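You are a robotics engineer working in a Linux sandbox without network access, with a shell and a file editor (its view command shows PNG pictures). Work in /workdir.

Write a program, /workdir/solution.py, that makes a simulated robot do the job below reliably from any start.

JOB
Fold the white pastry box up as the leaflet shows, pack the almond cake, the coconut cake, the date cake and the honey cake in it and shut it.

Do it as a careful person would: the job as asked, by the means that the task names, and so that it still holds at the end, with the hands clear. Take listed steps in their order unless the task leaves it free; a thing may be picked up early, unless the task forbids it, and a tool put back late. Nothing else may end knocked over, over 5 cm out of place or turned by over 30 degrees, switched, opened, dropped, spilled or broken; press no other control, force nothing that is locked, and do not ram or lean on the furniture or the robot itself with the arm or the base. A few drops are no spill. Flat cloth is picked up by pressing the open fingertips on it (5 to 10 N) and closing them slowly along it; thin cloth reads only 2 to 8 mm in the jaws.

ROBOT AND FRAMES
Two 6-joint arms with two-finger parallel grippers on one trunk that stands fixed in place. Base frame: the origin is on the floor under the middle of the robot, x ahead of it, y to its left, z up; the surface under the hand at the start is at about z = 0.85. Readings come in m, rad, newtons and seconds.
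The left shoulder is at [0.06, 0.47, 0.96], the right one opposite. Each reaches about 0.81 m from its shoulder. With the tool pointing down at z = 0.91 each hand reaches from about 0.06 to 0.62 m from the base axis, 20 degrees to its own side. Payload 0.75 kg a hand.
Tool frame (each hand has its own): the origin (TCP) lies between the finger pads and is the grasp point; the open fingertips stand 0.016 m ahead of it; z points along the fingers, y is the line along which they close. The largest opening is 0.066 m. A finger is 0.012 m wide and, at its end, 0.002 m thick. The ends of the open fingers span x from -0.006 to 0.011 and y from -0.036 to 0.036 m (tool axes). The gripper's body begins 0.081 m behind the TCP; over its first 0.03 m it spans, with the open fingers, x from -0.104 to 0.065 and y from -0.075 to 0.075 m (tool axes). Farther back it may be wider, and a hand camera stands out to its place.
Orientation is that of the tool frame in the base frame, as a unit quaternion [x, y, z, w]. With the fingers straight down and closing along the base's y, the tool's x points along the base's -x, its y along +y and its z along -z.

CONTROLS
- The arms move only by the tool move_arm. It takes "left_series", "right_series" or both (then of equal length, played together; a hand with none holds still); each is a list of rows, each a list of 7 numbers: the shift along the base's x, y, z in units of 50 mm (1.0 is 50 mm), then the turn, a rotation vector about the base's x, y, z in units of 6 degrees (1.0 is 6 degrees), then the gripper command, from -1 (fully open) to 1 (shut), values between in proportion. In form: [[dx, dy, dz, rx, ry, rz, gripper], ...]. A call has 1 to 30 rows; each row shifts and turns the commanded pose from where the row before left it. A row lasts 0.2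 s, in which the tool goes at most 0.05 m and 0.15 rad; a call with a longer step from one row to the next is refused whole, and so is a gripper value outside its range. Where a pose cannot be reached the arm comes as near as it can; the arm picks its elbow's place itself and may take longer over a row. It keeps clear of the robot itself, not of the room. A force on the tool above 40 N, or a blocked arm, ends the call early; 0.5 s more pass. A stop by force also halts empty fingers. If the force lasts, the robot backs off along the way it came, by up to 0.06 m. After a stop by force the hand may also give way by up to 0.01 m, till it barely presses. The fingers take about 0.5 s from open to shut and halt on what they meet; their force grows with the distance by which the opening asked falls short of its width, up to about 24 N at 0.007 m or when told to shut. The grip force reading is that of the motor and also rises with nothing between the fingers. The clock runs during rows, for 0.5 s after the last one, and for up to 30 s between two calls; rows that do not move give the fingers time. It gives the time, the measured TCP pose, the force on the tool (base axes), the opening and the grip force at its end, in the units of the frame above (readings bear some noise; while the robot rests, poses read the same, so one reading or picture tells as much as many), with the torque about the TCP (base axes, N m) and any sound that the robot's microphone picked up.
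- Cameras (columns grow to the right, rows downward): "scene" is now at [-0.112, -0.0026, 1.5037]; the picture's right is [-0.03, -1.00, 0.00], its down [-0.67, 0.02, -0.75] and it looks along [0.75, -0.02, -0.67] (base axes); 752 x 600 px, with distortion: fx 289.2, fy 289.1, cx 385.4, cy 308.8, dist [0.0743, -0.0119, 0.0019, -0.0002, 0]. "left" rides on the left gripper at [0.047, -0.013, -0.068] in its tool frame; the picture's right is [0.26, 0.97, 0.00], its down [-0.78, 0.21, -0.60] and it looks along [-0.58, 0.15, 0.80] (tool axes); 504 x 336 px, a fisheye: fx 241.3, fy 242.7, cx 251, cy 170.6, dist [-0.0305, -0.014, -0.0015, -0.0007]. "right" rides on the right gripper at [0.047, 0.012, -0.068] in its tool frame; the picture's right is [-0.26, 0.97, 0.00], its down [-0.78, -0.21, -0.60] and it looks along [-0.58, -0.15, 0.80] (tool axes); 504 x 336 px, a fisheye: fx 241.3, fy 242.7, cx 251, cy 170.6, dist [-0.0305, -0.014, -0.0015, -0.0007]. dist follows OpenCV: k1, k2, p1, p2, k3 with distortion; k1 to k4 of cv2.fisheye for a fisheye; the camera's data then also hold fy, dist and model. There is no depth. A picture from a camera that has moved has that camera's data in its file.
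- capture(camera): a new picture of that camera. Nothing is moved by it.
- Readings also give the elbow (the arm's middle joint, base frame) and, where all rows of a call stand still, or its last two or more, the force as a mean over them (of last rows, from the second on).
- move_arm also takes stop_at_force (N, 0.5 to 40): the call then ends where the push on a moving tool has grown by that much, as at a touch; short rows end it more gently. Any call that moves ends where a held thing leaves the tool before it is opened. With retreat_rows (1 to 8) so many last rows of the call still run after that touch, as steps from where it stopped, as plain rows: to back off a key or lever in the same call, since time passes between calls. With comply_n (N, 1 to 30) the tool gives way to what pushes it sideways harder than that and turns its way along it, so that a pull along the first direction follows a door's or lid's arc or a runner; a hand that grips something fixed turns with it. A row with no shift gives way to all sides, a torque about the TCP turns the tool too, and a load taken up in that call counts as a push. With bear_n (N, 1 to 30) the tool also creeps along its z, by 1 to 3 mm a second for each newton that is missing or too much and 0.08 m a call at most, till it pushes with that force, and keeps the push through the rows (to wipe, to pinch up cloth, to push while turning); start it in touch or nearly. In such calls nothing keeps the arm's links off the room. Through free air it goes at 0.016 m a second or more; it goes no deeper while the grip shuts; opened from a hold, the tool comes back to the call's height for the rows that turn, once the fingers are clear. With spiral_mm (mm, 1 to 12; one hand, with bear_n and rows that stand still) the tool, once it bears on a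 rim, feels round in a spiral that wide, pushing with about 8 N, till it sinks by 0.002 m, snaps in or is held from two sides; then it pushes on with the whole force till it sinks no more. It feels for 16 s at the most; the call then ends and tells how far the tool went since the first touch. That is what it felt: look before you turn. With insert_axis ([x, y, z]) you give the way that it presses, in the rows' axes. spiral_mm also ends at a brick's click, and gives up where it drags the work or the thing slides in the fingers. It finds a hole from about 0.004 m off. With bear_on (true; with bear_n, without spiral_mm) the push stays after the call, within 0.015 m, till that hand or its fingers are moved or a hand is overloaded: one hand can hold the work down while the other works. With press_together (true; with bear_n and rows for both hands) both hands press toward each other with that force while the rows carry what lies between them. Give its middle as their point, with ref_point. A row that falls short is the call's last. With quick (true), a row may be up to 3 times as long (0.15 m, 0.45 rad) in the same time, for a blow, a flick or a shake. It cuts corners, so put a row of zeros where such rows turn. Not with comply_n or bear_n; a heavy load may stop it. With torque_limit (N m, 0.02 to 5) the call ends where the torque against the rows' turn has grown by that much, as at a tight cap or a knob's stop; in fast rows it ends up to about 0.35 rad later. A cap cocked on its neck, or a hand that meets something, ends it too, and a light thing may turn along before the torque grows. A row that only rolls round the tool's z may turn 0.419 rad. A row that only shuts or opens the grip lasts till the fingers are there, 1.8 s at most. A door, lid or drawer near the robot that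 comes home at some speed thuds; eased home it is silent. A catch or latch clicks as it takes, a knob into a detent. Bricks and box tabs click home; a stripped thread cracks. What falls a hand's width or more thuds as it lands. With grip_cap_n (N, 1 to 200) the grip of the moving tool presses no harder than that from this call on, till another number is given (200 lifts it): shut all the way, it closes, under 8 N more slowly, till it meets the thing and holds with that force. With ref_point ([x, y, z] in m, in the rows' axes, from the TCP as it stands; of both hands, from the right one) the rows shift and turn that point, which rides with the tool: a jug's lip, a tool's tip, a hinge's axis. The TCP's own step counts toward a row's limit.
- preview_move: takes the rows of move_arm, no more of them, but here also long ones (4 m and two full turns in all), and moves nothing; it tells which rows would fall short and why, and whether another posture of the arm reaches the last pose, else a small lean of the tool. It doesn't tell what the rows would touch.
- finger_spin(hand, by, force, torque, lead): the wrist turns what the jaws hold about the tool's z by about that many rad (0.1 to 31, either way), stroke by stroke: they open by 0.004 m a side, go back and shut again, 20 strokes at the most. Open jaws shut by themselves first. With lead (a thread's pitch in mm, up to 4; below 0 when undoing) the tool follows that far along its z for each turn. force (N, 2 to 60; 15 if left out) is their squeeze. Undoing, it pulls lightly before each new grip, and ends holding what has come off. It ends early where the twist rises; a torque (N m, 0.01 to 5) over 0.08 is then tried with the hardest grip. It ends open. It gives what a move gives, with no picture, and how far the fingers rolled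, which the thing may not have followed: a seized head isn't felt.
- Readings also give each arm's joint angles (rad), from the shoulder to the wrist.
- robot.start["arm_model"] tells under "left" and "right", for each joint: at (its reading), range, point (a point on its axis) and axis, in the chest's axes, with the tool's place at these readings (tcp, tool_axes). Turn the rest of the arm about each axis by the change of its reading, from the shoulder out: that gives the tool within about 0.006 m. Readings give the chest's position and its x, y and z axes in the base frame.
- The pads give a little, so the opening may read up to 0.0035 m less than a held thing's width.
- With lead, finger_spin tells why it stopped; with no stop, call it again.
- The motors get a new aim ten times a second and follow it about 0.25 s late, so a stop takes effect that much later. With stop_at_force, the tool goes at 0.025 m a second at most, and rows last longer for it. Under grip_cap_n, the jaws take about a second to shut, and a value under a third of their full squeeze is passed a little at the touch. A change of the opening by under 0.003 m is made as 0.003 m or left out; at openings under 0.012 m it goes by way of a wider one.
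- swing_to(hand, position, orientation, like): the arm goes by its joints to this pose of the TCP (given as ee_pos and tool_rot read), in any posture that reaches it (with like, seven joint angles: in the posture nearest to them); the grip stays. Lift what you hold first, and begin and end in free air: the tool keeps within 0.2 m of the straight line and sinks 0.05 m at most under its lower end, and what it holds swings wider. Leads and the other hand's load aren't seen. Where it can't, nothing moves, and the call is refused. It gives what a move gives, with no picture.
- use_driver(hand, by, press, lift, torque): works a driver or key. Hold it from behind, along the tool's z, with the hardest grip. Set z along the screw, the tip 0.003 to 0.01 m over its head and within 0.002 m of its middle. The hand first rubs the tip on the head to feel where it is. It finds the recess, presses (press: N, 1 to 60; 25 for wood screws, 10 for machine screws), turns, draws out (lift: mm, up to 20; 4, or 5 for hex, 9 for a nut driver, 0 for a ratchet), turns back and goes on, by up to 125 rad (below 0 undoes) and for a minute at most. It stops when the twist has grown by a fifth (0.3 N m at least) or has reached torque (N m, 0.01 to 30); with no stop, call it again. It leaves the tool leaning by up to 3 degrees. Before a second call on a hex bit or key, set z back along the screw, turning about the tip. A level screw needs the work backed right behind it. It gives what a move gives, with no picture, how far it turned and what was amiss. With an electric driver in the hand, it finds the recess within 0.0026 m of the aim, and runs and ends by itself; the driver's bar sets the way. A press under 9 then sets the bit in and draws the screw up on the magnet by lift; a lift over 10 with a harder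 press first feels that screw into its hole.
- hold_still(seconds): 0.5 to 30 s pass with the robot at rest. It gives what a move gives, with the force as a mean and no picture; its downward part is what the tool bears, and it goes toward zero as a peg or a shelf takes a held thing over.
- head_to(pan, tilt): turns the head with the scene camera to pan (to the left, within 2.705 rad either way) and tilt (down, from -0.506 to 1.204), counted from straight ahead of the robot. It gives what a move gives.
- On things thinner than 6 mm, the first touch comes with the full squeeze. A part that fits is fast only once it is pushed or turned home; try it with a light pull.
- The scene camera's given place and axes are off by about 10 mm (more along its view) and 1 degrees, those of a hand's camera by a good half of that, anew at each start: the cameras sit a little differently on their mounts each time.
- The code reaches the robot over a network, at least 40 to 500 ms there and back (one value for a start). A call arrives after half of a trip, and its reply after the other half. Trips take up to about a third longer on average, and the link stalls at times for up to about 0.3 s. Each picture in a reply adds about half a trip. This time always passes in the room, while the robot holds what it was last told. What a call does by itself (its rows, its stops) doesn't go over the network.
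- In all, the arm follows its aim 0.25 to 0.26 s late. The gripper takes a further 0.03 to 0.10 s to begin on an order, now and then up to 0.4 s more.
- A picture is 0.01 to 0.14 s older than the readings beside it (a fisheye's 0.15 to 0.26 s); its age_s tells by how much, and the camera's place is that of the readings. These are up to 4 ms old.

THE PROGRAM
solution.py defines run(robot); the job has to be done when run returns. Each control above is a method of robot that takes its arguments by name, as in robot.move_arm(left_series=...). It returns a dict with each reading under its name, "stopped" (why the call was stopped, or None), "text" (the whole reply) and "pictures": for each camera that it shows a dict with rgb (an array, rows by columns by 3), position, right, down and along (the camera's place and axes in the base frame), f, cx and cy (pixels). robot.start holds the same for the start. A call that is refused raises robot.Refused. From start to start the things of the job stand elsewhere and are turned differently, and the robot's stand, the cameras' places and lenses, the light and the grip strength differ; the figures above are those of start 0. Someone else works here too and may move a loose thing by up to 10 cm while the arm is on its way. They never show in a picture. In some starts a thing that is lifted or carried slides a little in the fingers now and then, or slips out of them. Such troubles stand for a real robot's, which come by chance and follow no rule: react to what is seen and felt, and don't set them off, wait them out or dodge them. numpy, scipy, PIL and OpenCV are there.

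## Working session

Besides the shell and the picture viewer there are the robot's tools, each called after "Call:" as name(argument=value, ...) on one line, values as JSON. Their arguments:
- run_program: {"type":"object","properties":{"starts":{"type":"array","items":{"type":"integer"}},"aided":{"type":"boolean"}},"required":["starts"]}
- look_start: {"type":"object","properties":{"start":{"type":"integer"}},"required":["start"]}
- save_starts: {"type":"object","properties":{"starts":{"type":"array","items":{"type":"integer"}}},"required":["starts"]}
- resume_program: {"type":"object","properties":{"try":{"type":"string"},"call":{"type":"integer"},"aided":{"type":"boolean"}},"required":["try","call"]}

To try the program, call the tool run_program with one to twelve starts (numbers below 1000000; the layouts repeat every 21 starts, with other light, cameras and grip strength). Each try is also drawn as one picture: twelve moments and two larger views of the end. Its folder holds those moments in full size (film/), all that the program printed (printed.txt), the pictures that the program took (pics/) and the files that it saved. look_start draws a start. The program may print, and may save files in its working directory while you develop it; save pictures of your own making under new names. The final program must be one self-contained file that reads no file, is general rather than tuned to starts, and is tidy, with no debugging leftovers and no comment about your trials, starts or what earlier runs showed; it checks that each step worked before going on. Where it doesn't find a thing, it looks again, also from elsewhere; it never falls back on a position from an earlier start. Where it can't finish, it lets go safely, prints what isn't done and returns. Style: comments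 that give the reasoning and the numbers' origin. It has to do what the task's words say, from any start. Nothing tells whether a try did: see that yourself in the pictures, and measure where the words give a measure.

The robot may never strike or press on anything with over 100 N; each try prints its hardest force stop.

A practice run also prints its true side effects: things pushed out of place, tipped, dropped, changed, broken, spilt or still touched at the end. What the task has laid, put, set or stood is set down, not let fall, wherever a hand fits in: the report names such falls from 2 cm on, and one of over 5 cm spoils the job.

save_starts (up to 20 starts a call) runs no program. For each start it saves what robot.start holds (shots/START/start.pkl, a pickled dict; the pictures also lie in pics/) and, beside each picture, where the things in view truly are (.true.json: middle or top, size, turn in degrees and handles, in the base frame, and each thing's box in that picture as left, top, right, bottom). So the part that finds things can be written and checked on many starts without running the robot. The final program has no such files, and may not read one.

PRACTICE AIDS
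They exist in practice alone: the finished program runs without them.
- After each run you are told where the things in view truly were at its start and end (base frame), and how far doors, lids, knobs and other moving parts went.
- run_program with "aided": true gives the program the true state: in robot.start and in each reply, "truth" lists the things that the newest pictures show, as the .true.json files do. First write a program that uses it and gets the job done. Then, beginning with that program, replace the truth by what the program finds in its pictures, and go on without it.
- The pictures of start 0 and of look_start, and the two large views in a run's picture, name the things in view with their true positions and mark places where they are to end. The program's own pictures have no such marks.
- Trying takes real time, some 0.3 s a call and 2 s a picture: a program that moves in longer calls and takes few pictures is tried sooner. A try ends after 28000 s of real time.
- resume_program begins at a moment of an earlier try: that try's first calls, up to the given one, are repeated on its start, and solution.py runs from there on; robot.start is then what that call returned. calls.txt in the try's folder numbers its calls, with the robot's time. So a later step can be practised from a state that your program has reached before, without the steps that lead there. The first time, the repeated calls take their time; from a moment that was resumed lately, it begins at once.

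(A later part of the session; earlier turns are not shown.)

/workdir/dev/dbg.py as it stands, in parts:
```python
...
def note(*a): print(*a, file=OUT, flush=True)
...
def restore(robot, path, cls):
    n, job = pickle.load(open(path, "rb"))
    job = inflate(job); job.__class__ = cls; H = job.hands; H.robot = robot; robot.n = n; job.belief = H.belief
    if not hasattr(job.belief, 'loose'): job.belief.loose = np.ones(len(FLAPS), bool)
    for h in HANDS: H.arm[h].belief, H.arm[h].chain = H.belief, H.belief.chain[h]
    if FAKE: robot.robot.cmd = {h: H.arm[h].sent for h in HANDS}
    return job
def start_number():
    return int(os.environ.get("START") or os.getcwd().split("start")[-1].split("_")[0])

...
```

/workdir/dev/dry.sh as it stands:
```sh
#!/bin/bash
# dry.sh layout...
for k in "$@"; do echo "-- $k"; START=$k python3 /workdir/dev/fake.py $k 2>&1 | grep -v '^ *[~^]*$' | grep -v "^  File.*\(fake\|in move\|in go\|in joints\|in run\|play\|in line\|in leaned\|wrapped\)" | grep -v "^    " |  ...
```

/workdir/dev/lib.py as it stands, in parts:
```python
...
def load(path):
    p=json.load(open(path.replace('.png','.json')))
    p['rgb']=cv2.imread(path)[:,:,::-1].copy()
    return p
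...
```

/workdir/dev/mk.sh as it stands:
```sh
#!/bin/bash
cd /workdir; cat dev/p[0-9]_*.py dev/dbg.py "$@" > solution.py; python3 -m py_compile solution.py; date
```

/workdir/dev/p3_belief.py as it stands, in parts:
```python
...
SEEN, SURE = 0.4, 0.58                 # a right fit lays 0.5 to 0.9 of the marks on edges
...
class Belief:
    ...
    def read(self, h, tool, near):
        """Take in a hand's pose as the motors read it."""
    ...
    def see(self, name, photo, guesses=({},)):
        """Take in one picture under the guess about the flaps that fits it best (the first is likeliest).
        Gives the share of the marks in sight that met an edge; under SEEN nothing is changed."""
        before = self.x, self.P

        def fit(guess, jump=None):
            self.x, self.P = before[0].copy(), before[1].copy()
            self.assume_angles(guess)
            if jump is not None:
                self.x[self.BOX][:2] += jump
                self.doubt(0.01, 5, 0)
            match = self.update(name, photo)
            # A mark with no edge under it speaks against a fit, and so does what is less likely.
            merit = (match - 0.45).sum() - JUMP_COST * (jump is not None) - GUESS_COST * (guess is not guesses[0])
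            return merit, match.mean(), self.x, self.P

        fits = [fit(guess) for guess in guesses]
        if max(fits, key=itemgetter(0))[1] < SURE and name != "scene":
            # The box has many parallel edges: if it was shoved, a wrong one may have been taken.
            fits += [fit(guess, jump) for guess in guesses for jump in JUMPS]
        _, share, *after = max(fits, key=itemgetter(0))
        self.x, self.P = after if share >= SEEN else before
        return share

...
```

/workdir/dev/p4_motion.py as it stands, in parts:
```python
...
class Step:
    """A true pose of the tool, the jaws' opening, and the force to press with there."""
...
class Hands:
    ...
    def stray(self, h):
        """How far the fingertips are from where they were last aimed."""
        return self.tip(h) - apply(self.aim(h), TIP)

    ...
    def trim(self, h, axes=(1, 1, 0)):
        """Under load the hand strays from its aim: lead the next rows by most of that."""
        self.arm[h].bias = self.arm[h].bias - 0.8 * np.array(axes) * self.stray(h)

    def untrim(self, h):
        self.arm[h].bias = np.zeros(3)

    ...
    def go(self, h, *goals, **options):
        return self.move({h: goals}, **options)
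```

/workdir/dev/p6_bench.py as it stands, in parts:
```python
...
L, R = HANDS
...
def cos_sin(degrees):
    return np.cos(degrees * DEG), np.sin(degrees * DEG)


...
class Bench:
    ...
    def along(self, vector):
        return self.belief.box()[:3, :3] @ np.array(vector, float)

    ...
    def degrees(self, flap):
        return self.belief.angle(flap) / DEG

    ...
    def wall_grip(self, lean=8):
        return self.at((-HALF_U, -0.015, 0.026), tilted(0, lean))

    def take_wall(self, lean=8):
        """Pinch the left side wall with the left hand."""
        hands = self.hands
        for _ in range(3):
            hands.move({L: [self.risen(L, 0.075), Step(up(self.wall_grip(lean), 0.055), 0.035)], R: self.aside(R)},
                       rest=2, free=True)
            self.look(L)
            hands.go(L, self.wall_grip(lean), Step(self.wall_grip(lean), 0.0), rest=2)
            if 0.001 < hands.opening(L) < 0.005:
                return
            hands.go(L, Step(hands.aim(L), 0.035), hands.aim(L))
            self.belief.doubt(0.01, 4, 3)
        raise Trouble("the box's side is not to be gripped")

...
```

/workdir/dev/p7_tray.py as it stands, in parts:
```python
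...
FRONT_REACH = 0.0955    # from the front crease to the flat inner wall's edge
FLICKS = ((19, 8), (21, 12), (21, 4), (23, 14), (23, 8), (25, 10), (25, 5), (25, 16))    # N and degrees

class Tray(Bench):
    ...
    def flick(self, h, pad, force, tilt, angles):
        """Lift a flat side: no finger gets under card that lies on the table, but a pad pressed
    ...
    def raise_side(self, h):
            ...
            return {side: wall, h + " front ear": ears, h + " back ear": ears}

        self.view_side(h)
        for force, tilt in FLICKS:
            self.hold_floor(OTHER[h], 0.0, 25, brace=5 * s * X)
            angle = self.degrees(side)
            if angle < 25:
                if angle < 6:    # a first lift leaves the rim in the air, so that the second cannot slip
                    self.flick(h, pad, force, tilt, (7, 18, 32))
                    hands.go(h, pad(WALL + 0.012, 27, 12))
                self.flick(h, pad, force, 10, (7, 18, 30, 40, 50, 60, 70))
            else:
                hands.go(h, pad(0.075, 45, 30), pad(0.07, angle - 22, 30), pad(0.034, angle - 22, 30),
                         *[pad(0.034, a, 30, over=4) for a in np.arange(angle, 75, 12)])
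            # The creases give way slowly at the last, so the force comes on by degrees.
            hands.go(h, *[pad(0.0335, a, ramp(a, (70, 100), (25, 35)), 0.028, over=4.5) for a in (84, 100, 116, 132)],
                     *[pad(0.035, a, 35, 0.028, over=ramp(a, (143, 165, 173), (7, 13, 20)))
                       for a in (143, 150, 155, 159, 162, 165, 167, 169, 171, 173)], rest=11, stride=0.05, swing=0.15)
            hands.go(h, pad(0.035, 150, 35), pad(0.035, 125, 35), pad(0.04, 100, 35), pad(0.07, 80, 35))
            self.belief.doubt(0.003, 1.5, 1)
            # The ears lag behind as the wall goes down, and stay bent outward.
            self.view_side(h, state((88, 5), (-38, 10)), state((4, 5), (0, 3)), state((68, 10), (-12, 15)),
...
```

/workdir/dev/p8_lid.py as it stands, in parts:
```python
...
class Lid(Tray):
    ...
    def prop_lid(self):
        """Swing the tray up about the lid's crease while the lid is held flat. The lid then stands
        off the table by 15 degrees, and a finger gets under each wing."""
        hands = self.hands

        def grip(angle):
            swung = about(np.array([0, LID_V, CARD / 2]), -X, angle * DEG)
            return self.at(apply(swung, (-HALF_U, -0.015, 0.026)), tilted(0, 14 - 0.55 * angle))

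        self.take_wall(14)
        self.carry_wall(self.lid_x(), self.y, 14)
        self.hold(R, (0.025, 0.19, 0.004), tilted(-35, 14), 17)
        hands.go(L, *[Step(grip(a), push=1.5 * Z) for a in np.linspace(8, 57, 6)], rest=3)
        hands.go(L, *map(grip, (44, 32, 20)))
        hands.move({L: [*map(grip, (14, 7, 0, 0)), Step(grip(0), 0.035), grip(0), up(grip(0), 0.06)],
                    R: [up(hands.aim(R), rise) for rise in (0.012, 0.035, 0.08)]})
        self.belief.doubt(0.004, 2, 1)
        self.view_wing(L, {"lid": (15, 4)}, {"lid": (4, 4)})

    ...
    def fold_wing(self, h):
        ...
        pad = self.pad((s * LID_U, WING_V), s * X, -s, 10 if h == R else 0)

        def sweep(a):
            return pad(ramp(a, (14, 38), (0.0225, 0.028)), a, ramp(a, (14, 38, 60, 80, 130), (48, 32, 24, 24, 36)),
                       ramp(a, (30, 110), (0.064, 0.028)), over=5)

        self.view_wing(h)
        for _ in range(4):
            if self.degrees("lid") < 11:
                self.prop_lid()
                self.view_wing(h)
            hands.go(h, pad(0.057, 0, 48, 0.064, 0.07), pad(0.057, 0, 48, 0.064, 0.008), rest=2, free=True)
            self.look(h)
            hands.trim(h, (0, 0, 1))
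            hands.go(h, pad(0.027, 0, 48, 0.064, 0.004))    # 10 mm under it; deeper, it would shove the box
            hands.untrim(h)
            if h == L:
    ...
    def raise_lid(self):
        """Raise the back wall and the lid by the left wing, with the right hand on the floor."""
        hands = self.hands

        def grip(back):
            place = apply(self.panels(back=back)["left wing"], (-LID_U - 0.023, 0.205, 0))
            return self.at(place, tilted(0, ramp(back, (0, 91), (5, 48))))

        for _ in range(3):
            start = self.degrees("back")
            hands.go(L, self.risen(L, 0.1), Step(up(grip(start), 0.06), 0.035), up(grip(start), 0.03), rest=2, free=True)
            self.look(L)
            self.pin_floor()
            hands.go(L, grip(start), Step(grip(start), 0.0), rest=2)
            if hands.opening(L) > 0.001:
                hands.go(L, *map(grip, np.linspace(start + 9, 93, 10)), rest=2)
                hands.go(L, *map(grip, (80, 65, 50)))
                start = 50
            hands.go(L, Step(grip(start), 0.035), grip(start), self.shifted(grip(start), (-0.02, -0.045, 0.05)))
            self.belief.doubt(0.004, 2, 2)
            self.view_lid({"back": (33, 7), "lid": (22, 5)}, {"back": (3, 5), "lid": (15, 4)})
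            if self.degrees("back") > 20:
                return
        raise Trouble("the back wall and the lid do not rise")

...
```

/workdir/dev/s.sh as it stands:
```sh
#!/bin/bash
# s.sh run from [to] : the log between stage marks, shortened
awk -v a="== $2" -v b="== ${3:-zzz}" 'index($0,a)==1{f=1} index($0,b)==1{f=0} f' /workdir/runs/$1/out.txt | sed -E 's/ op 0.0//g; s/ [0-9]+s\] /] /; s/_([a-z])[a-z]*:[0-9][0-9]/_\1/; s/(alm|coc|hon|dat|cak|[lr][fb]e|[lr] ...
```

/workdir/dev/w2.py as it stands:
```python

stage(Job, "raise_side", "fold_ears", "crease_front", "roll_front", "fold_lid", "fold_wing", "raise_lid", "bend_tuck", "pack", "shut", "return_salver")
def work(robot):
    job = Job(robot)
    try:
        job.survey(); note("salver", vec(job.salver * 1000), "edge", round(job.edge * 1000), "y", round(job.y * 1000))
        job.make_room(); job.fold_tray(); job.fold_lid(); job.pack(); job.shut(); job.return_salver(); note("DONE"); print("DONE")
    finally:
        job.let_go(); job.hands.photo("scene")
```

View /workdir/runs/050_start75/film.png

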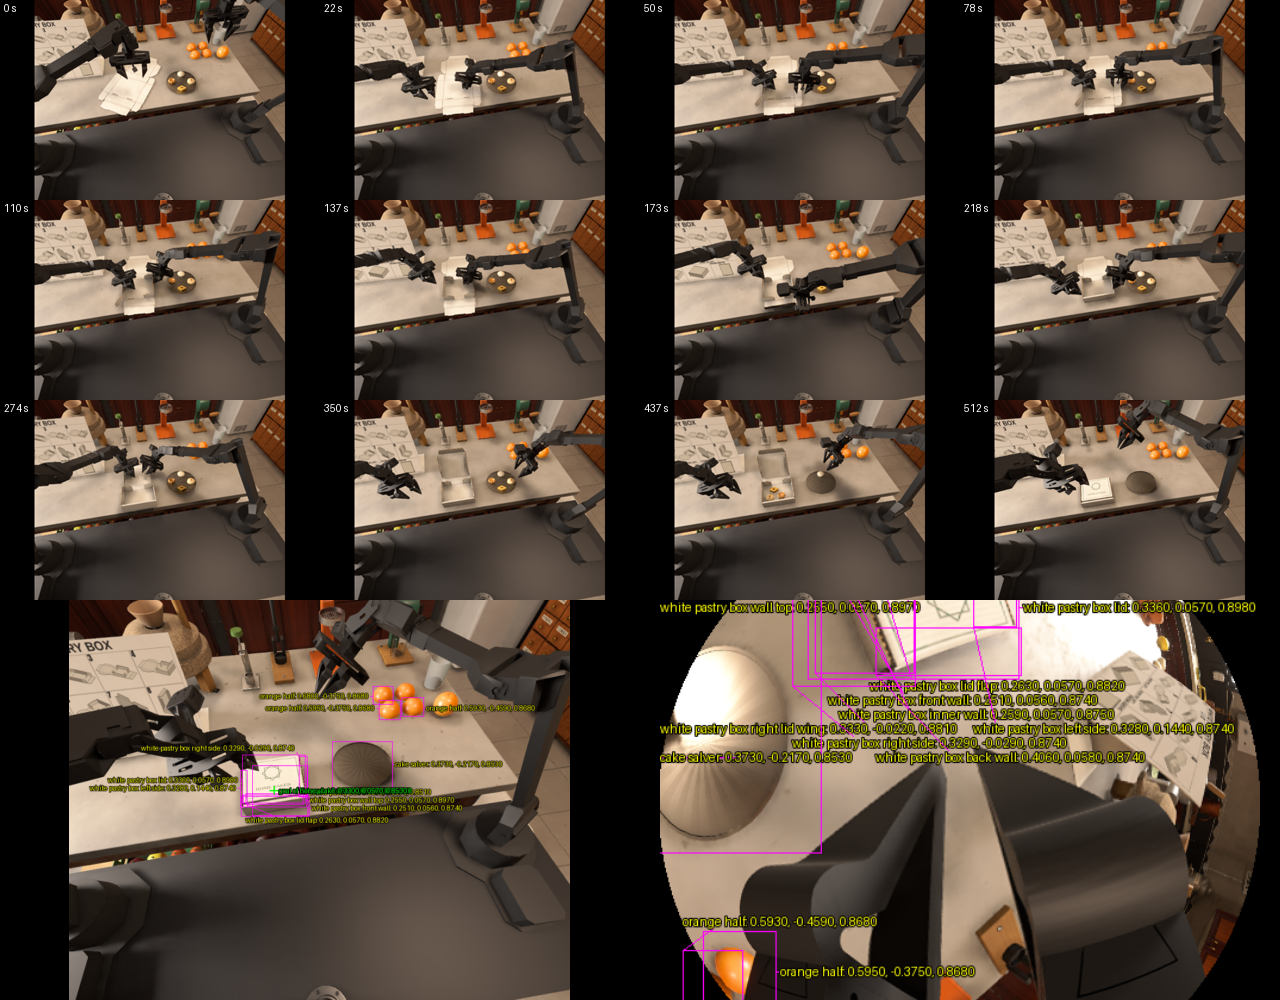

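```bash
cd /workdir && sed -n 1,30p runs/050_start82/out.txt | cut -c1-190; W=170 dev/s.sh 050_start66 fold_lid pack | grep -v -E "take_w|view_w|fold_w(6[1-9]|7)" | head -90
```

```text
  (0) see scene 0.81 0.3s box 465,290,-82
[1 7s] survey:1062 L -16,-39,108 off -1,0,-2 F 0,-1,1 op 68.4 R 275,-114,123 off -2,-4,3 F 5,-7,-2 op 68.4 | box=474,286,-83 alm=418,-138,864 cak=448,-87,853 coc=500,-118,864 dat=397,-57,863
  (2) see left 0.82 0.3s err -7,-2,1
  (3) see right 0.67 0.2s err -6,-1,1
  salver 0.71 cake err -4,-2
[4 11s] view_table:1079 R 395,-127,144 off 4,4,-6 F -4,7,1 op 68.4 |   
  salver 0.60 cake err -5,-3
salver 443,-90 edge 264 y 100
[6 14s] slide_salver:1108 R 370,-79,4 off 1,-3,0 F 2,-1,12 op 0.0 |   
[7 16s] slide_salver:1109 R 445,-138,5 off -1,-1,1 F -4,6,5 op 0.0 | alm=379,-213,864 cak=405,-161,853 coc=458,-187,864 dat=352,-133,863 hon=432,-107,863  
[8 17s] slide_salver:1111 R 445,-139,43 off 0,0,-1 F 0,0,-3 op 0.0 |   
[9 19s] view_table:1079 R 466,-194,150 off -2,1,0 F 0,0,-3 op 68.1 |   
  salver 0.65 cake err -5,-3
[11 21s] drag_blank:1170 L -20,3,34 off 0,0,1 F 0,0,2 op 0.0 R 371,-195,89 off 0,-5,-1 F 2,-2,0 op 68.1 |   
[12 25s] drag_blank:1171 L 79,-69,87 off 0,0,-1 F 1,0,-3 op 0.0 | box=425,183,-73  
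  (13) see left 0.58 0.2s err -40,-10,-1
[14 28s] drag_blank:1170 L -105,6,32 off -1,1,0 F 4,3,-2 op 0.0 R 102,-7,36 off -3,-1,3 F 7,-8,-1 op 0.0 | rbe=1  
[15 32s] drag_blank:1171 L -30,4,88 off 0,1,0 F 1,0,-3 op 0.0 R 169,-70,87 off 5,4,-1 F 3,-4,-1 op 0.0 | box=415,81,-93  
  (16) see left 0.86 0.2s err -8,-3,0
[17 34s] drag_blank:1170 L -20,0,33 off 0,1,0 F -4,-4,0 op 0.0 R 245,-59,90 off 1,5,0 F -4,5,-1 op 0.0 |   
[18 39s] drag_blank:1171 L -39,-40,87 off 1,-1,-1 F 1,1,-3 op 0.0 | box=372,105,-94 lbe=1  
  (19) see left 0.84 0.3s err -7,-1,0
[20 41s] fold_tray:1494 R 151,-30,89 off 1,0,-1 F 5,-4,-0 op 0.0 |   
== raise_side_left call 20
[21 43s] view_side:1245 L -126,-103,74 off -1,-3,-1 F 3,3,0 op 40.3 |   
  (22) see left 0.76 0.1s err -7,-3,0
[23 45s] hold_floor:1252 R 149,-30,89 off 2,1,-1 F 5,-3,-1 op 0.0 |   
[24 47s] hold:1138 R 24,-2,3 off 1,-2,0 F 2,-1,18 op 0.0 |   
[25 50s] flick:1260 L -110,-2,2 off 2,-2,-1 F -18,-6,3 op 42.3 R 24,-2,3 off 1,-2,0 F -3,4,27 op 0.0 |   
[26 52s] flick:1265 L -108,-2,22 off -5,-2,-6 F -16,3,1 op 43.3 | ls=23  
== fold_lid call 119
  (121) see left 0.76 0.1s err 0,-3,-2
[123] carry_w00 L -86,-12,26 off 1,3,0 F 3,3,6 op 2.0 | box=315,101,-89
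[124] hold:1138 R 27,188,3 off 1,-2,-2 F -9,6,12 |
[125] prop_l40 L -85,63,125 off 2,-5,-5 F -5,-10,-8 op 2.0 R 29,189,5 off 4,-1,0 F 2,-1,18 | box=358,102,-92/t53 ba=12 li=40 rw=2
[126] prop_l41 L -88,9,72 off -2,8,1 F 5,8,-1 op 2.1 | box=323,103,-91/t21 ba=3 li=18
[127] prop_l42 L -86,-15,85 off 1,0,-1 F 1,1,-3 op 35.2 R 24,187,81 off -2,-3,-4 F -2,2,-3 | box=313,100,-89 ba=0 li=11
  (129) see left 0.81 0.3s err -1,-1,-1
== fold_wing_left call 129
  (131) see left 0.82 0.1s err -1,-1,-1
  (133) see left 0.82 0.1s err 0,-2,-1
[135] carry_w00 L -85,-16,27 off 1,-1,1 F 2,0,5 op 2.0 | box=312,100,-89
[136] hold:1138 R 27,188,3 off 2,-2,-1 F -5,3,12 | li=0 rw=1
[137] prop_l40 L -84,62,125 off 2,-6,-5 F -5,-10,-7 op 2.0 R 29,190,4 off 4,0,0 F -3,3,17 | box=358,102,-91/t54 ba=12 li=42 rw=2
[138] prop_l41 L -88,7,73 off -1,5,1 F 4,7,-2 op 2.1 | box=321,102,-91/t22 ba=5 li=17
[139] prop_l42 L -85,-15,85 off 1,0,-1 F 0,-1,-2 op 35.3 R 24,187,83 off -1,-3,-2 F -5,4,-1 | box=313,100,-89 ba=0 li=11
  (141) see left 0.82 0.3s err -1,-1,-2
  (143) see left 0.82 0.1s err -1,-2,-2
  (145) see left 0.76 0.1s err -1,-1,-2
[147] hold:1138 R 14,187,3 off 2,-3,-1 F 1,-1,13 | box=311,95,-89/t7 ba=-2 lw=13 li=9
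[150] fold_w80 L -92,208,75 off -1,1,-4 F 0,1,-3 op 27.8 | lw=98
[151] fold_w82 R 10,185,72 off -3,-5,-3 F 2,0,-4 L -93,208,104 off -1,1,-4 F -1,2,-3 op 27.8 | box=311,94,-89/t1 li=11
  (153) see left 0.82 0.4s err -1,-1,-1
== fold_wing_right call 153
  (155) see right 0.75 0.1s err 0,0,-1
  (157) see left 0.70 0.1s err 1,-1,-1
[159] carry_w00 L -85,-14,25 off 1,1,-1 F 1,0,3 op 2.0 | box=313,100,-89 ba=-1
[160] hold:1138 R 28,189,2 off 2,-1,-2 F -2,2,11 | box=314,101,-89 li=1 rw=1
[161] prop_l40 L -85,63,125 off 2,-5,-5 F -5,-10,-9 op 2.0 R 29,191,4 off 4,1,0 F 0,2,18 | box=359,102,-91/t53 ba=12 li=41 rw=2
[162] prop_l41 L -88,8,71 off -2,7,0 F 6,8,-2 op 2.1 | box=323,103,-91/t21 ba=3 li=18
[163] prop_l42 L -86,-15,85 off 0,0,-1 F 0,0,-3 op 35.2 R 23,189,83 off -3,-1,-2 F -9,7,0 | box=313,100,-89 li=11
  (165) see left 0.82 0.4s err 0,-1,-1
  (167) see right 0.79 0.1s err 1,0,-1
  (169) see right 0.71 0.3s err 1,-1,-1
[171] hold:1138 L -18,193,3 off 2,-2,-1 F 2,1,14 | box=311,104,-89/t7 ba=-2 li=9 rw=14
[174] fold_w80 R 92,206,74 off 0,-1,-5 F -10,9,0 op 27.6 | rw=98
[175] fold_w82 L -20,194,68 off 0,-1,-5 F 0,0,-4 R 93,206,106 off 1,-1,-4 F 2,-1,-4 op 27.6 | box=309,104,-89/t1 li=10
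  (177) see right 0.70 0.5s err 2,0,-1
  (179) see left 0.72 0.1s err 3,-1,-1
[181] carry_w00 L -88,-16,26 off -2,-1,0 F -3,-3,4 op 2.0 | box=332,103,-89 ba=-1
[182] place:1211 L -87,-14,85 off -1,1,-1 F 0,0,-2 op 35.1 |
  (183) see left 0.74 0.2s err 3,-1,-2
== raise_lid call 183
[184] raise_l04 L -80,199,70 off -1,-1,1 F 0,-1,1 op 35.1 | li=11
  (185) see left 0.67 0.1s err 2,-1,-1
[186] pin_f22 R 31,-1,113 off 1,-1,3 F 7,-4,-1 |
[187] hold:1138 R 2,-16,2 off 2,-3,-2 F 0,0,11 |
[188] raise_l07 L -79,201,40 off 0,2,2 F 1,2,3 R 2,-17,2 off 2,-4,-2 F -1,1,16 | lw=97 li=2
[189] raise_l12 L -97,155,85 off 2,1,-3 F 4,7,0 op 35.2 | lw=98
[190] view_l91 L -110,40,209 off 0,0,-1 F 3,3,2 op 68.3 | ba=0
  (191) see left 0.76 0.4s err 1,0,-1
[192] raise_l04 L -77,200,70 off 2,-1,4 F 0,0,2 op 35.2 | li=9
  (193) see left 0.66 0.2s err 1,0,-1
[194] raise_l07 L -79,201,36 off 0,0,0 F -1,0,3 op 2.0 | box=332,103,-90 lw=90 li=8
[195] raise_l09 L -81,37,120 off -2,3,-3 F 5,7,-3 op 2.0 | box=331,103,-89 ba=89 lw=89 li=10
[196] raise_l10 L -82,126,114 off -3,-3,-5 F -6,-8,-3 op 2.0 | li=20
[197] raise_l12 L -98,85,168 off 2,1,-2 F 5,5,2 op 35.1 | ba=35
[198] view_l91 L -110,40,209 off 0,0,-1 F 3,4,1 op 68.2 |
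  (199) see left 0.77 0.5s err 0,0,-1
== bend_tuck call 199
[200] bend_t43 L -49,25,192 off 1,0,-2 F 6,5,2 op 19.8 | box=330,103,-89 ba=82
[201] bend_t45 L -49,41,196 off 1,1,1 F -3,-4,-1 op 2.0 | ba=79 tu=-2
[202] bend_t48 L -49,237,83 off 1,-2,-1 F 1,-2,2 op 2.0 | li=10 tu=125
[203] bend_t52 L -51,203,147 off -1,1,1 F -6,-8,-3 op 49.6 | li=13 tu=65
[204] bend_t55 L -141,145,195 off -1,3,-1 F 5,6,3 op 49.6 | ba=32
[205] view_l91 L -109,39,210 off 1,-1,0 F 2,5,2 op 68.2 |
  (206) see left 0.77 0.2s err 1,0,-1
[208] fold_l71 R 150,-29,89 off 0,1,-1 F -5,2,0 | box=330,101,-89
```

```bash
cd /workdir && python3 - <<'EOF'
p='dev/p8_lid.py'; s=open(p).read()
s=s.replace('''        hands.go(L, *[Step(grip(a), push=1.5 * Z) for a in np.linspace(8, 57, 6)], rest=3)
''','''        # A pull away from the crease keeps the back wall straight, so that the lid's crease takes the bend.
        hands.go(L, *[Step(grip(a), push=1.5 * Z + self.along(3 * np.r_[0, cos_sin(170 - a)]))
                      for a in np.linspace(8, 57, 6)], rest=3)
''')
s=s.replace('''            hands.go(L, grip(start), Step(grip(start), 0.0), rest=2)''','''            hands.go(L, grip(start), grip(start), Step(grip(start), 0.0), rest=2)''')
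s=s.replace('''if self.degrees("lid") < 11:''','''if self.degrees("lid") < 9.5:''')
open(p,'w').write(s)
p='dev/p6_bench.py'; s=open(p).read()
s=s.replace('''            hands.go(L, self.wall_grip(lean), Step(self.wall_grip(lean), 0.0), rest=2)''','''            hands.go(L, self.wall_grip(lean), self.wall_grip(lean), Step(self.wall_grip(lean), 0.0), rest=2)''')
open(p,'w').write(s)
p='dev/p3_belief.py'; s=open(p).read()
s=s.replace('''        fits = [fit(guess) for guess in guesses]
        if max(fits, key=itemgetter(0))[1] < SURE and name != "scene":
''','''        lost = self.P[self.BOX, self.BOX][0, 0] > 0.015**2
        fits = [fit(guess) for guess in guesses]
        if max(fits, key=itemgetter(0))[1] < SURE + 0.14 * lost and name != "scene":
''')
open(p,'w').write(s)
EOF
W=175 dev/s.sh 050_start67 raise_side_right fold_ears_right | head -70
```

```text
== raise_side_right call 37
[38] view_s45 R 125,-100,71 off 0,0,-4 F -6,5,0 op 40.4 | box=377,83,-89
  (39) see right 0.73 0.2s err 4,6,1
[40] hold_f52 L -152,-31,90 off 1,0,0 F 4,4,0 |
[41] hold:1138 L -25,-2,3 off -2,-2,0 F 1,3,18 |
[42] flick:1260 R 111,-2,3 off -2,-2,0 F 26,-8,6 op 42.8 L -25,-2,3 off -2,-2,-1 F -5,2,24 |
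[43] flick:1265 R 111,-2,9 off 8,-2,-18 F 10,7,-1 op 43.5 | box=377,84,-89
[44] raise_s84 R 119,-1,26 off 0,-1,-5 F -7,6,0 op 40.4 |
[45] flick:1260 R 112,-3,4 off -1,-3,0 F 25,-8,7 op 42.6 |
[46] flick:1265 R 75,-7,40 off -7,-7,-1 F -6,5,-0 op 40.4 | box=380,88,-87
[47] raise_s90 R 41,-11,11 off 0,-11,-5 F 7,-6,17 op 27.3 | box=380,87,-87
[48] raise_s93 R 86,1,78 off 2,1,-3 F -6,6,0 op 39.5 |
[49] view_s45 R 124,-101,73 off -1,-1,-2 F -6,4,0 op 39.5 |
  (50) see right 0.73 0.8s err 2,5,1
[51] flick:1260 R 111,-1,5 off -1,-1,1 F 20,-5,7 op 42.2 |
[52] flick:1265 R 111,-1,10 off 8,-1,-17 F 26,-6,-2 op 42.8 |
[53] raise_s84 R 121,-2,27 off 2,-2,-3 F -7,6,-1 op 39.7 |
[54] flick:1260 R 112,-3,4 off -1,-3,1 F 25,-8,4 op 42.2 |
[55] flick:1265 R 73,-7,42 off -9,-7,1 F -8,6,-2 op 39.7 | box=382,90,-85
[56] raise_s90 R 40,-10,12 off 0,-10,-4 F 4,-3,16 op 27.7 |
[57] raise_s93 R 88,1,78 off 3,1,-3 F -5,6,0 op 40.2 |
[58] view_s45 R 126,-102,73 off 1,-2,-2 F -7,5,0 op 40.2 |
  (59) see right 0.68 0.5s err 2,5,1
[60] flick:1260 R 111,-1,3 off -1,-1,1 F 25,-9,4 op 42.6 |
[61] flick:1265 R 111,-2,11 off 8,-2,-17 F 12,9,0 op 43.7 |
[62] raise_s84 R 120,-3,25 off 1,-3,-5 F -3,4,-2 op 40.2 |
[63] flick:1260 R 112,-1,5 off 0,-1,1 F 24,-8,6 op 42.8 |
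[64] flick:1265 R 70,-9,43 off -12,-9,2 F -7,6,0 op 40.6 | box=383,91,-84
[65] raise_s90 R 37,-10,12 off -3,-10,-4 F 0,-1,14 op 26.9 |
[66] raise_s93 R 85,1,80 off 1,1,-2 F -5,7,-2 op 40.4 |
[67] view_s45 R 124,-100,73 off -1,0,-2 F -6,5,0 op 40.4 |
  (68) see right 0.74 0.8s err 2,4,1
[69] flick:1260 R 111,-1,6 off -2,-1,1 F 27,-10,6 op 43.1 |
[70] flick:1265 R 110,-1,18 off 7,-1,-9 F 31,-12,-1 op 43.7 |
[71] raise_s84 R 120,0,27 off 2,0,-3 F -7,7,0 op 40.4 |
[72] flick:1260 R 112,0,5 off 0,0,1 F 27,-10,6 op 43.3 |
[73] flick:1265 R 85,7,42 off 3,7,1 F -3,10,0 op 41.2 | box=384,92,-83
[74] raise_s90 R 44,5,24 off 3,5,8 F 3,0,18 op 26.9 |
[75] raise_s93 R 83,1,81 off -1,1,0 F -6,8,0 op 40.6 |
[76] view_s45 R 124,-101,74 off -1,-1,-1 F -5,5,0 op 40.6 |
  (77) see right 0.63 0.7s err 2,4,0
```

```bash
cd /workdir && cat > dev/t_f.py <<'EOF'
import pickle,glob,sys,re,numpy as np
def th(r): return {t['name'].replace('white pastry box ',''):t for t in r.get('truth',[])}
for d in sorted(glob.glob('runs/'+sys.argv[1])):
    try: L={n:(k,r) for n,_,k,r in pickle.load(open(d+'/log.pkl','rb'))}
    except Exception: continue
    txt=open(d+'/out.txt').read(); 
    if '== raise_side_right' not in txt: continue
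    part=txt[txt.index('== raise_side_right'):]; part=part[:part.index('== fold_ears')] if '== fold_ears' in part else part
    s=''; k=0
    for l in part.split('\n'):
        m=re.match(r'\[(\d+) \d+s\] (flick|raise_side|view_side):\d+ R (\S+) off (\S+) F (\S+)',l)
        if not m: continue
        t=th(L[int(m[1])][1]); a=f"{t['right side']['now']:.0f}" if 'right side' in t else '?'
        if m[2]=='flick':
            k+=1
            if k%2: s+=f" F{m[5].split(',')[0]}"
            else: s+=f" w{m[3].split(',')[2]}({m[4]})>{a}"
        elif m[2]=='view_side': s+=f" ={a}\n      "
    print(d[5:],s.rstrip())
EOF
python3 dev/t_f.py '0[45][09]_*'
```

```text
049_start168  =0
       F22 w13(7,-2,-15)>13 F17 w42(-9,-8,1)>1 =1
       F25 w8(8,-2,-19)>6 F27 w41(2,3,0)>66 =88
049_start44  =0
       F16 w12(6,-3,-15)>12 F20 w40(-6,-6,-1)>2 =2
       F20 w13(7,-4,-14)>14 F21 w39(4,3,-2)>65 =90
049_start45  =0
       F25 w9(8,0,-18)>7 F24 w39(-4,-4,-2)>2 =2
       F21 w10(8,-1,-17)>9 F20 w39(7,10,-2)>56 =87
049_start49  =0
       F21 w9(8,-1,-18)>7 F24 w39(-4,-5,-2)>2 =2
       F23 w10(8,-1,-18)>8 F24 w40(4,6,-1)>63 =88
049_start54  =0
       F20 w12(8,0,-15)>13 F22 w49(5,3,8)>67 =32
       =90
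049_start58  =0
       F21 w9(8,-1,-18)>6 F23 w42(-6,-4,1)>0 =0
       F23 w11(8,-1,-16)>8 F25 w43(-8,-6,2)>1 =1
       F28 w13(8,1,-14)>12 F21 w41(3,5,0)>65 =88
049_start59  =1
       F25 w13(7,-1,-14)>15 F24 w44(-8,-8,3)>6 =6
       F23 w36(-4,-6,-4)>79 =89
049_start61  =0
       F19 w10(7,-4,-17)>8 F21 w41(-10,-8,0)>0 =0
       F20 w14(8,-3,-14)>11 F28 w43(-12,-9,2)>0 =0
       F23 w10(8,-1,-18)>6 F27 w43(-13,-9,2)>0 =0
       F24 w23(5,-3,-4)>23 F24 w36(-2,-2,-5)>74 =89
050_start64  =0
       F21 w12(7,-4,-15)>11 F21 w40(-4,-5,-1)>1 =1
       F19 w12(7,-2,-15)>11 F21 w39(4,7,-2)>62 =90
050_start65  =0
       F19 w13(7,-2,-14)>12 F20 w41(-7,-6,0)>1 =1
       F19 w13(7,-3,-14)>12 F18 w39(4,5,-2)>63 =89
050_start66  =0
       F21 w9(7,-1,-18)>8 F20 w42(-7,-3,1)>3 =3
       F22 w11(7,-2,-16)>12 F27 w37(0,1,-4)>69 =89
050_start67  =0
       F26 w9(8,-2,-18)>6 F25 w40(-7,-7,-1)>0 =0
       F20 w10(8,-1,-17)>6 F25 w42(-9,-7,1)>0 =0
       F25 w11(8,-2,-17)>7 F24 w43(-12,-9,2)>0 =0
       F27 w18(7,-1,-9)>16 F27 w42(3,7,1)>64 =89
050_start68  =0
       F18 w13(7,-3,-14)>12 F18 w42(-8,-7,1)>5 =5
       F20 w38(-2,-6,-3)>74 =89
050_start75  =0
       F20 w12(7,-1,-15)>14 F22 w41(-8,-5,0)>4 =4
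       F24 w12(7,0,-16)>15 F24 w39(-2,-1,-2)>76 =90
050_start80  =0
       F25 w10(8,-4,-18)>8 F22 w42(-6,-5,1)>3 =3
       F25 w11(8,0,-17)>10 F25 w40(2,4,-1)>68 =88
050_start82  =0
       F17 w11(7,-3,-16)>10 F20 w41(-5,-3,0)>4 =4
       F24 w37(2,0,-4)>66 =89
```

```bash
cd /workdir && cat dev/w3.py; python3 - <<'EOF'
p='dev/p7_tray.py'; s=open(p).read()
s=s.replace('''                    self.flick(h, pad, force, tilt, (7, 18, 32))
''','''                    self.flick(h, pad, force, tilt, (7, 18, 32))
                    if hands.stray(h)[2] < -0.008:    # the joints' friction holds a far hand back
                        hands.trim(h, (0, 0, 1))
                        hands.go(h, hands.arm[h].last)
                        hands.untrim(h)
''')
s=s.replace("FLICKS = ((19, 8), (21, 12), (21, 4), (23, 14),","FLICKS = ((21, 12), (23, 14), (19, 8), (21, 4),")
open(p,'w').write(s)
EOF
cat > dev/w4.py <<'EOF'

import glob
def work(robot):
    path = sorted(glob.glob(f"/workdir/runs/0[45][09]_start{start_number()}/at_*_raise_side_right.pkl"))[-1]
    job = restore(robot, path, Job); note("== raise_side_right"); job.raise_side(R); note("== fold_ears")
EOF
dev/mk.sh dev/w4.py; ls runs/0[45][09]_*/at_*_raise_side_right.pkl | tr '\n' ' '
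```

```text
import glob
stage(Job, "pack", "shut", "return_salver")
def work(robot):
    job = restore(robot, glob.glob(f"/workdir/runs/045_start{start_number()}/at_*_shut.pkl")[0], Job)
    job.belief.lock({"front": 89.5, "top": 86.5, "inner": 93, **{f"{h} {flap}": 89.7 for h in HANDS for flap in ("side", "front ear", "back ear")}})
    try:
        job.shut(); job.return_salver(); note("DONE"); print("DONE")
    finally:
        job.let_go(); job.hands.photo("scene")
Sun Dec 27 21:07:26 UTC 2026
runs/049_start168/at_23_raise_side_right.pkl runs/049_start44/at_34_raise_side_right.pkl runs/049_start45/at_31_raise_side_right.pkl runs/049_start49/at_31_raise_side_right.pkl runs/049_start54/at_23_raise_side_right.pkl runs/049_start58/at_31_raise_side_right.pkl runs/049_start59/at_36_raise_side_right.pkl runs/049_start61/at_37_raise_side_right.pkl runs/050_start64/at_23_raise_side_right.pkl runs/050_start65/at_34_raise_side_right.pkl runs/050_start66/at_31_raise_side_right.pkl runs/050_start67/at_37_raise_side_right.pkl runs/050_start68/at_26_raise_side_right.pkl runs/050_start75/at_23_raise_side_right.pkl runs/050_start80/at_31_raise_side_right.pkl runs/050_start82/at_34_raise_side_right.pkl 
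```

Call:
resume_program(try="runs/050_start67", call=37, aided=true)

```text
start 67: the program ran to its end; ended at 113 s after 14 calls; force stops 0; side effects: cake salver was pushed out of place; cake box is still touched; picture: runs/051_start67/film.png
truly, at the start (base frame, m): white pastry box middle [0.396, 0.299, 0.851], turned -87.0 degrees; almond cake middle [0.548, 0.016, 0.864], turned 140.0 degrees; white pastry box inside top [0.398, 0.299, 0.853], turned -87.0 degrees; coconut cake middle [0.464, 0.009, 0.864], turned 50.0 degrees; date cake middle [0.555, -0.068, 0.863], turned 50.0 degrees; honey cake middle [0.472, -0.075, 0.863], turned 140.0 degrees; white pastry box front wall middle [0.297, 0.293, 0.851], turned to -0.0 degrees (shut 90.0, open 0.0); white pastry box wall top middle [0.271, 0.292, 0.851], turned to -0.0 degrees (shut 90.0, open 0.0); white pastry box inner wall middle [0.246, 0.291, 0.851], turned to 0.0 degrees (shut 90.0, open 0.0); white pastry box right front ear middle [0.3, 0.184, 0.851], turned to -0.0 degrees (shut 90.0, open 0.0); white pastry box right side middle [0.402, 0.19, 0.851], turned to 0.0 degrees (shut 90.0, open 0.0); white pastry box left front ear middle [0.289, 0.402, 0.851], turned to -0.0 degrees (shut 90.0, open 0.0); white pastry box left side middle [0.39, 0.408, 0.851], turned to 0.0 degrees (shut 90.0, open 0.0); white pastry box back wall middle [0.495, 0.304, 0.851], turned to -0.0 degrees (shut 90.0, open 0.0); white pastry box right back ear middle [0.5, 0.195, 0.851], turned to 0.0 degrees (shut 90.0, open 0.0); white pastry box left back ear middle [0.489, 0.413, 0.851], turned to 0.0 degrees (shut 90.0, open 0.0)
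truly, at the end (base frame, m): white pastry box middle [0.378, 0.085, 0.851], turned -88.0 degrees; almond cake middle [0.408, -0.108, 0.864], turned 149.0 degrees; white pastry box inside top [0.38, 0.085, 0.853], turned -88.0 degrees; coconut cake middle [0.327, -0.129, 0.864], turned 59.0 degrees; date cake middle [0.429, -0.19, 0.863], turned 59.0 degrees; honey cake middle [0.348, -0.211, 0.863], turned 150.0 degrees; white pastry box left side middle [0.375, 0.172, 0.874], turned to 89.5 degrees (shut 90.0, open 0.0); white pastry box right front ear middle [0.286, -0.023, 0.874], turned to -41.2 degrees (shut 90.0, open 0.0); white pastry box back wall middle [0.477, 0.088, 0.851], turned to 0.2 degrees (shut 90.0, open 0.0); white pastry box front wall middle [0.279, 0.082, 0.852], turned to 0.0 degrees (shut 90.0, open 0.0); white pastry box left back ear middle [0.467, 0.191, 0.874], turned to -40.8 degrees (shut 90.0, open 0.0); white pastry box right side middle [0.38, -0.001, 0.874], turned to 90.2 degrees (shut 90.0, open 0.0); white pastry box left front ear middle [0.28, 0.188, 0.874], turned to -40.8 degrees (shut 90.0, open 0.0); white pastry box wall top middle [0.253, 0.081, 0.852], turned to 0.0 degrees (shut 90.0, open 0.0); white pastry box inner wall middle [0.227, 0.081, 0.852], turned to -0.0 degrees (shut 90.0, open 0.0); white pastry box right back ear middle [0.473, -0.015, 0.874], turned to -41.2 degrees (shut 90.0, open 0.0)
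truly, parts that move: white pastry box front wall turns from 90 (shut) to 0 (open) degrees: -0 at the start, -0 to 0.1 on the way, 0 at the end; white pastry box wall top turns from 90 (shut) to 0 (open) degrees: -0 at the start, -0 to -0 on the way, 0 at the end; white pastry box inner wall turns from 90 (shut) to 0 (open) degrees: 0 at the start, 0 to 0 on the way, -0 at the end; white pastry box right front ear turns from 90 (shut) to 0 (open) degrees: -0 at the start, -78.4 to 0.3 on the way, -41.2 at the end; white pastry box right side turns from 90 (shut) to 0 (open) degrees: 0 at the start, 0 to 160.8 on the way, 90.2 at the end; white pastry box left front ear turns from 90 (shut) to 0 (open) degrees: -0 at the start, -78.5 to 0.2 on the way, -40.8 at the end; white pastry box left side turns from 90 (shut) to 0 (open) degrees: 0 at the start, 0 to 160.9 on the way, 89.5 at the end; white pastry box back wall turns from 90 (shut) to 0 (open) degrees: -0 at the start, -0 to 0.2 on the way, 0.2 at the end
```

Call:
resume_program(try="runs/049_start61", call=37, aided=true)

```text
start 61: the program ran to its end; ended at 93 s after 14 calls; force stops 0; side effects: cake salver was pushed out of place; cake box is still touched; picture: runs/052_start61/film.png
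truly, at the start (base frame, m): white pastry box middle [0.474, 0.286, 0.851], turned -83.0 degrees; almond cake middle [0.418, -0.139, 0.864], turned -31.0 degrees; white pastry box inside top [0.476, 0.286, 0.853], turned -83.0 degrees; coconut cake middle [0.499, -0.118, 0.864], turned -121.0 degrees; date cake middle [0.397, -0.057, 0.863], turned -121.0 degrees; honey cake middle [0.479, -0.037, 0.863], turned -31.0 degrees; cake salver middle [0.448, -0.088, 0.853], turned -76.0 degrees; white pastry box inner wall middle [0.325, 0.266, 0.851], turned to 0.0 degrees (shut 90.0, open 0.0); white pastry box wall top middle [0.35, 0.27, 0.851], turned to 0.0 degrees (shut 90.0, open 0.0); white pastry box front wall middle [0.376, 0.273, 0.851], turned to -0.0 degrees (shut 90.0, open 0.0); white pastry box right front ear middle [0.387, 0.164, 0.851], turned to -0.0 degrees (shut 90.0, open 0.0); white pastry box left front ear middle [0.359, 0.381, 0.851], turned to -0.0 degrees (shut 90.0, open 0.0); white pastry box right side middle [0.488, 0.178, 0.851], turned to 0.0 degrees (shut 90.0, open 0.0); white pastry box left side middle [0.46, 0.394, 0.851], turned to 0.0 degrees (shut 90.0, open 0.0); white pastry box back wall middle [0.573, 0.299, 0.851], turned to -0.0 degrees (shut 90.0, open 0.0); white pastry box right back ear middle [0.586, 0.191, 0.851], turned to 0.0 degrees (shut 90.0, open 0.0)
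truly, at the end (base frame, m): white pastry box middle [0.38, 0.094, 0.851], turned -87.0 degrees; almond cake middle [0.379, -0.21, 0.864], turned -26.0 degrees; white pastry box inside top [0.382, 0.094, 0.853], turned -87.0 degrees; coconut cake middle [0.458, -0.183, 0.864], turned -116.0 degrees; date cake middle [0.352, -0.13, 0.863], turned -116.0 degrees; honey cake middle [0.431, -0.104, 0.863], turned -26.0 degrees; white pastry box left side middle [0.375, 0.181, 0.874], turned to 89.0 degrees (shut 90.0, open 0.0); white pastry box right front ear middle [0.292, -0.017, 0.874], turned to -40.3 degrees (shut 90.0, open 0.0); white pastry box back wall middle [0.479, 0.1, 0.851], turned to 0.2 degrees (shut 90.0, open 0.0); white pastry box front wall middle [0.281, 0.088, 0.852], turned to 0.1 degrees (shut 90.0, open 0.0); white pastry box left back ear middle [0.466, 0.203, 0.874], turned to -40.7 degrees (shut 90.0, open 0.0); white pastry box right side middle [0.385, 0.007, 0.874], turned to 89.2 degrees (shut 90.0, open 0.0); white pastry box left front ear middle [0.279, 0.194, 0.874], turned to -40.6 degrees (shut 90.0, open 0.0); white pastry box wall top middle [0.255, 0.087, 0.852], turned to 0.0 degrees (shut 90.0, open 0.0); white pastry box inner wall middle [0.23, 0.085, 0.852], turned to 0.0 degrees (shut 90.0, open 0.0); white pastry box right back ear middle [0.479, -0.003, 0.874], turned to -40.4 degrees (shut 90.0, open 0.0)
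truly, parts that move: white pastry box inner wall turns from 90 (shut) to 0 (open) degrees: 0 at the start, 0 to 0 on the way, 0 at the end; white pastry box wall top turns from 90 (shut) to 0 (open) degrees: 0 at the start, 0 to 0 on the way, 0 at the end; white pastry box front wall turns from 90 (shut) to 0 (open) degrees: -0 at the start, -0 to 0.2 on the way, 0.1 at the end; white pastry box right front ear turns from 90 (shut) to 0 (open) degrees: -0 at the start, -78.2 to 0.3 on the way, -40.3 at the end; white pastry box left front ear turns from 90 (shut) to 0 (open) degrees: -0 at the start, -78.7 to 0.6 on the way, -40.6 at the end; white pastry box right side turns from 90 (shut) to 0 (open) degrees: 0 at the start, 0 to 160.8 on the way, 89.2 at the end; white pastry box left side turns from 90 (shut) to 0 (open) degrees: 0 at the start, 0 to 160.9 on the way, 89 at the end; white pastry box back wall turns from 90 (shut) to 0 (open) degrees: -0 at the start, -0 to 0.2 on the way, 0.2 at the end
```

```bash
cd /workdir && for d in $(ls -d runs/05[12]*); do echo $d; cut -c1-150 $d/out.txt | grep -v hold; done
```

```text
runs/051_start67
== raise_side_right
[38 85s] view_side:1246 R 126,-100,71 off 1,0,-4 F -6,4,0 op 40.4 | box=377,83,-89 alm=408,-108,864 cak=377,-160,853 coc=327,-129,864 dat=429,-190,863
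  (39) see right 0.72 0.2s err 3,6,1
[42 92s] flick:1261 R 111,-1,5 off -1,-1,0 F 21,-3,8 op 43.1 L -25,-3,3 off -2,-3,-1 F -6,2,25 op 0.0 |   
[43 94s] flick:1266 R 111,-1,6 off 8,-1,-22 F 25,-3,-3 op 43.7 | rs=1  
[44 95s] raise_side:1287 R 109,-1,18 off 6,-1,-9 F 23,-3,-2 op 43.5 | box=377,84,-89 rs=18  
[45 97s] raise_side:1289 R 120,1,26 off 1,1,-4 F -7,7,-1 op 40.4 | rs=6  
[46 99s] flick:1261 R 111,-3,4 off -1,-3,0 F 23,-7,6 op 42.8 | rs=5  
[47 102s] flick:1266 R 82,-3,35 off 0,-3,-6 F -2,5,-1 op 41.2 | box=378,85,-88 rs=65  
[48 108s] raise_side:1295 R 48,1,21 off 7,1,5 F 15,-8,22 op 27.5 | rbe=-78 rfe=-78 rs=161  
[49 110s] raise_side:1298 R 82,1,78 off -2,1,-3 F -7,6,1 op 40.0 | rbe=-41 rfe=-41 rs=91  
[50 112s] view_side:1246 R 124,-102,71 off -1,-2,-4 F -7,4,0 op 40.0 | rs=90  
  (51) see right 0.64 0.7s err 2,5,0 rs 93/90 rfe -38/-41
== fold_ears
runs/052_start61
== raise_side_right
[38 69s] view_side:1246 R 125,-100,71 off 0,0,-4 F -5,4,0 op 40.3 | box=380,90,-87 alm=379,-210,864 cak=404,-158,853 coc=458,-183,864 dat=352,-130,863
  (39) see right 0.68 0.2s err -3,-2,0
[42 75s] flick:1261 R 110,-4,4 off -3,-4,0 F 20,-5,1 op 42.2 L -23,-1,1 off 0,-1,-2 F -4,3,25 op 0.0 | box=379,90,-87  
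[43 77s] flick:1266 R 109,-4,14 off 6,-4,-14 F 28,-9,-1 op 43.7 | box=379,92,-87 rs=12  
[44 78s] raise_side:1287 R 107,-4,22 off 3,-4,-5 F 24,-7,0 op 43.5 | rs=23  
[45 79s] raise_side:1289 R 118,-1,28 off -1,-1,-2 F -7,8,-1 op 40.5 | box=380,92,-87 rs=5  
[46 81s] flick:1261 R 109,-4,4 off -3,-4,0 F 25,-9,4 op 43.0 |   
[47 83s] flick:1266 R 79,-3,36 off -2,-3,-5 F -2,6,-1 op 40.8 | box=380,94,-87 rs=72  
[48 89s] raise_side:1295 R 44,1,21 off 3,1,6 F 7,-3,20 op 27.1 | rbe=-78 rfe=-78 rs=161  
[49 90s] raise_side:1298 R 83,2,80 off -1,2,-1 F -6,6,0 op 39.5 | rbe=-40 rfe=-40 rs=90  
[50 92s] view_side:1246 R 124,-101,73 off -1,-1,-2 F -6,5,0 op 39.5 | rs=89  
  (51) see right 0.62 0.7s err -3,-1,1
== fold_ears
```

```bash
cd /workdir && dev/mk.sh dev/w2.py && dev/dry.sh 17 2>&1 | tail -2 | cut -c1-160
```

```text
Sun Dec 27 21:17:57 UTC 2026
  File "/workdir/solution.py", line 1706, in lower_lid
<run_path>.Trouble: the left hand does not reach [0.6  0.12 1.05]
```

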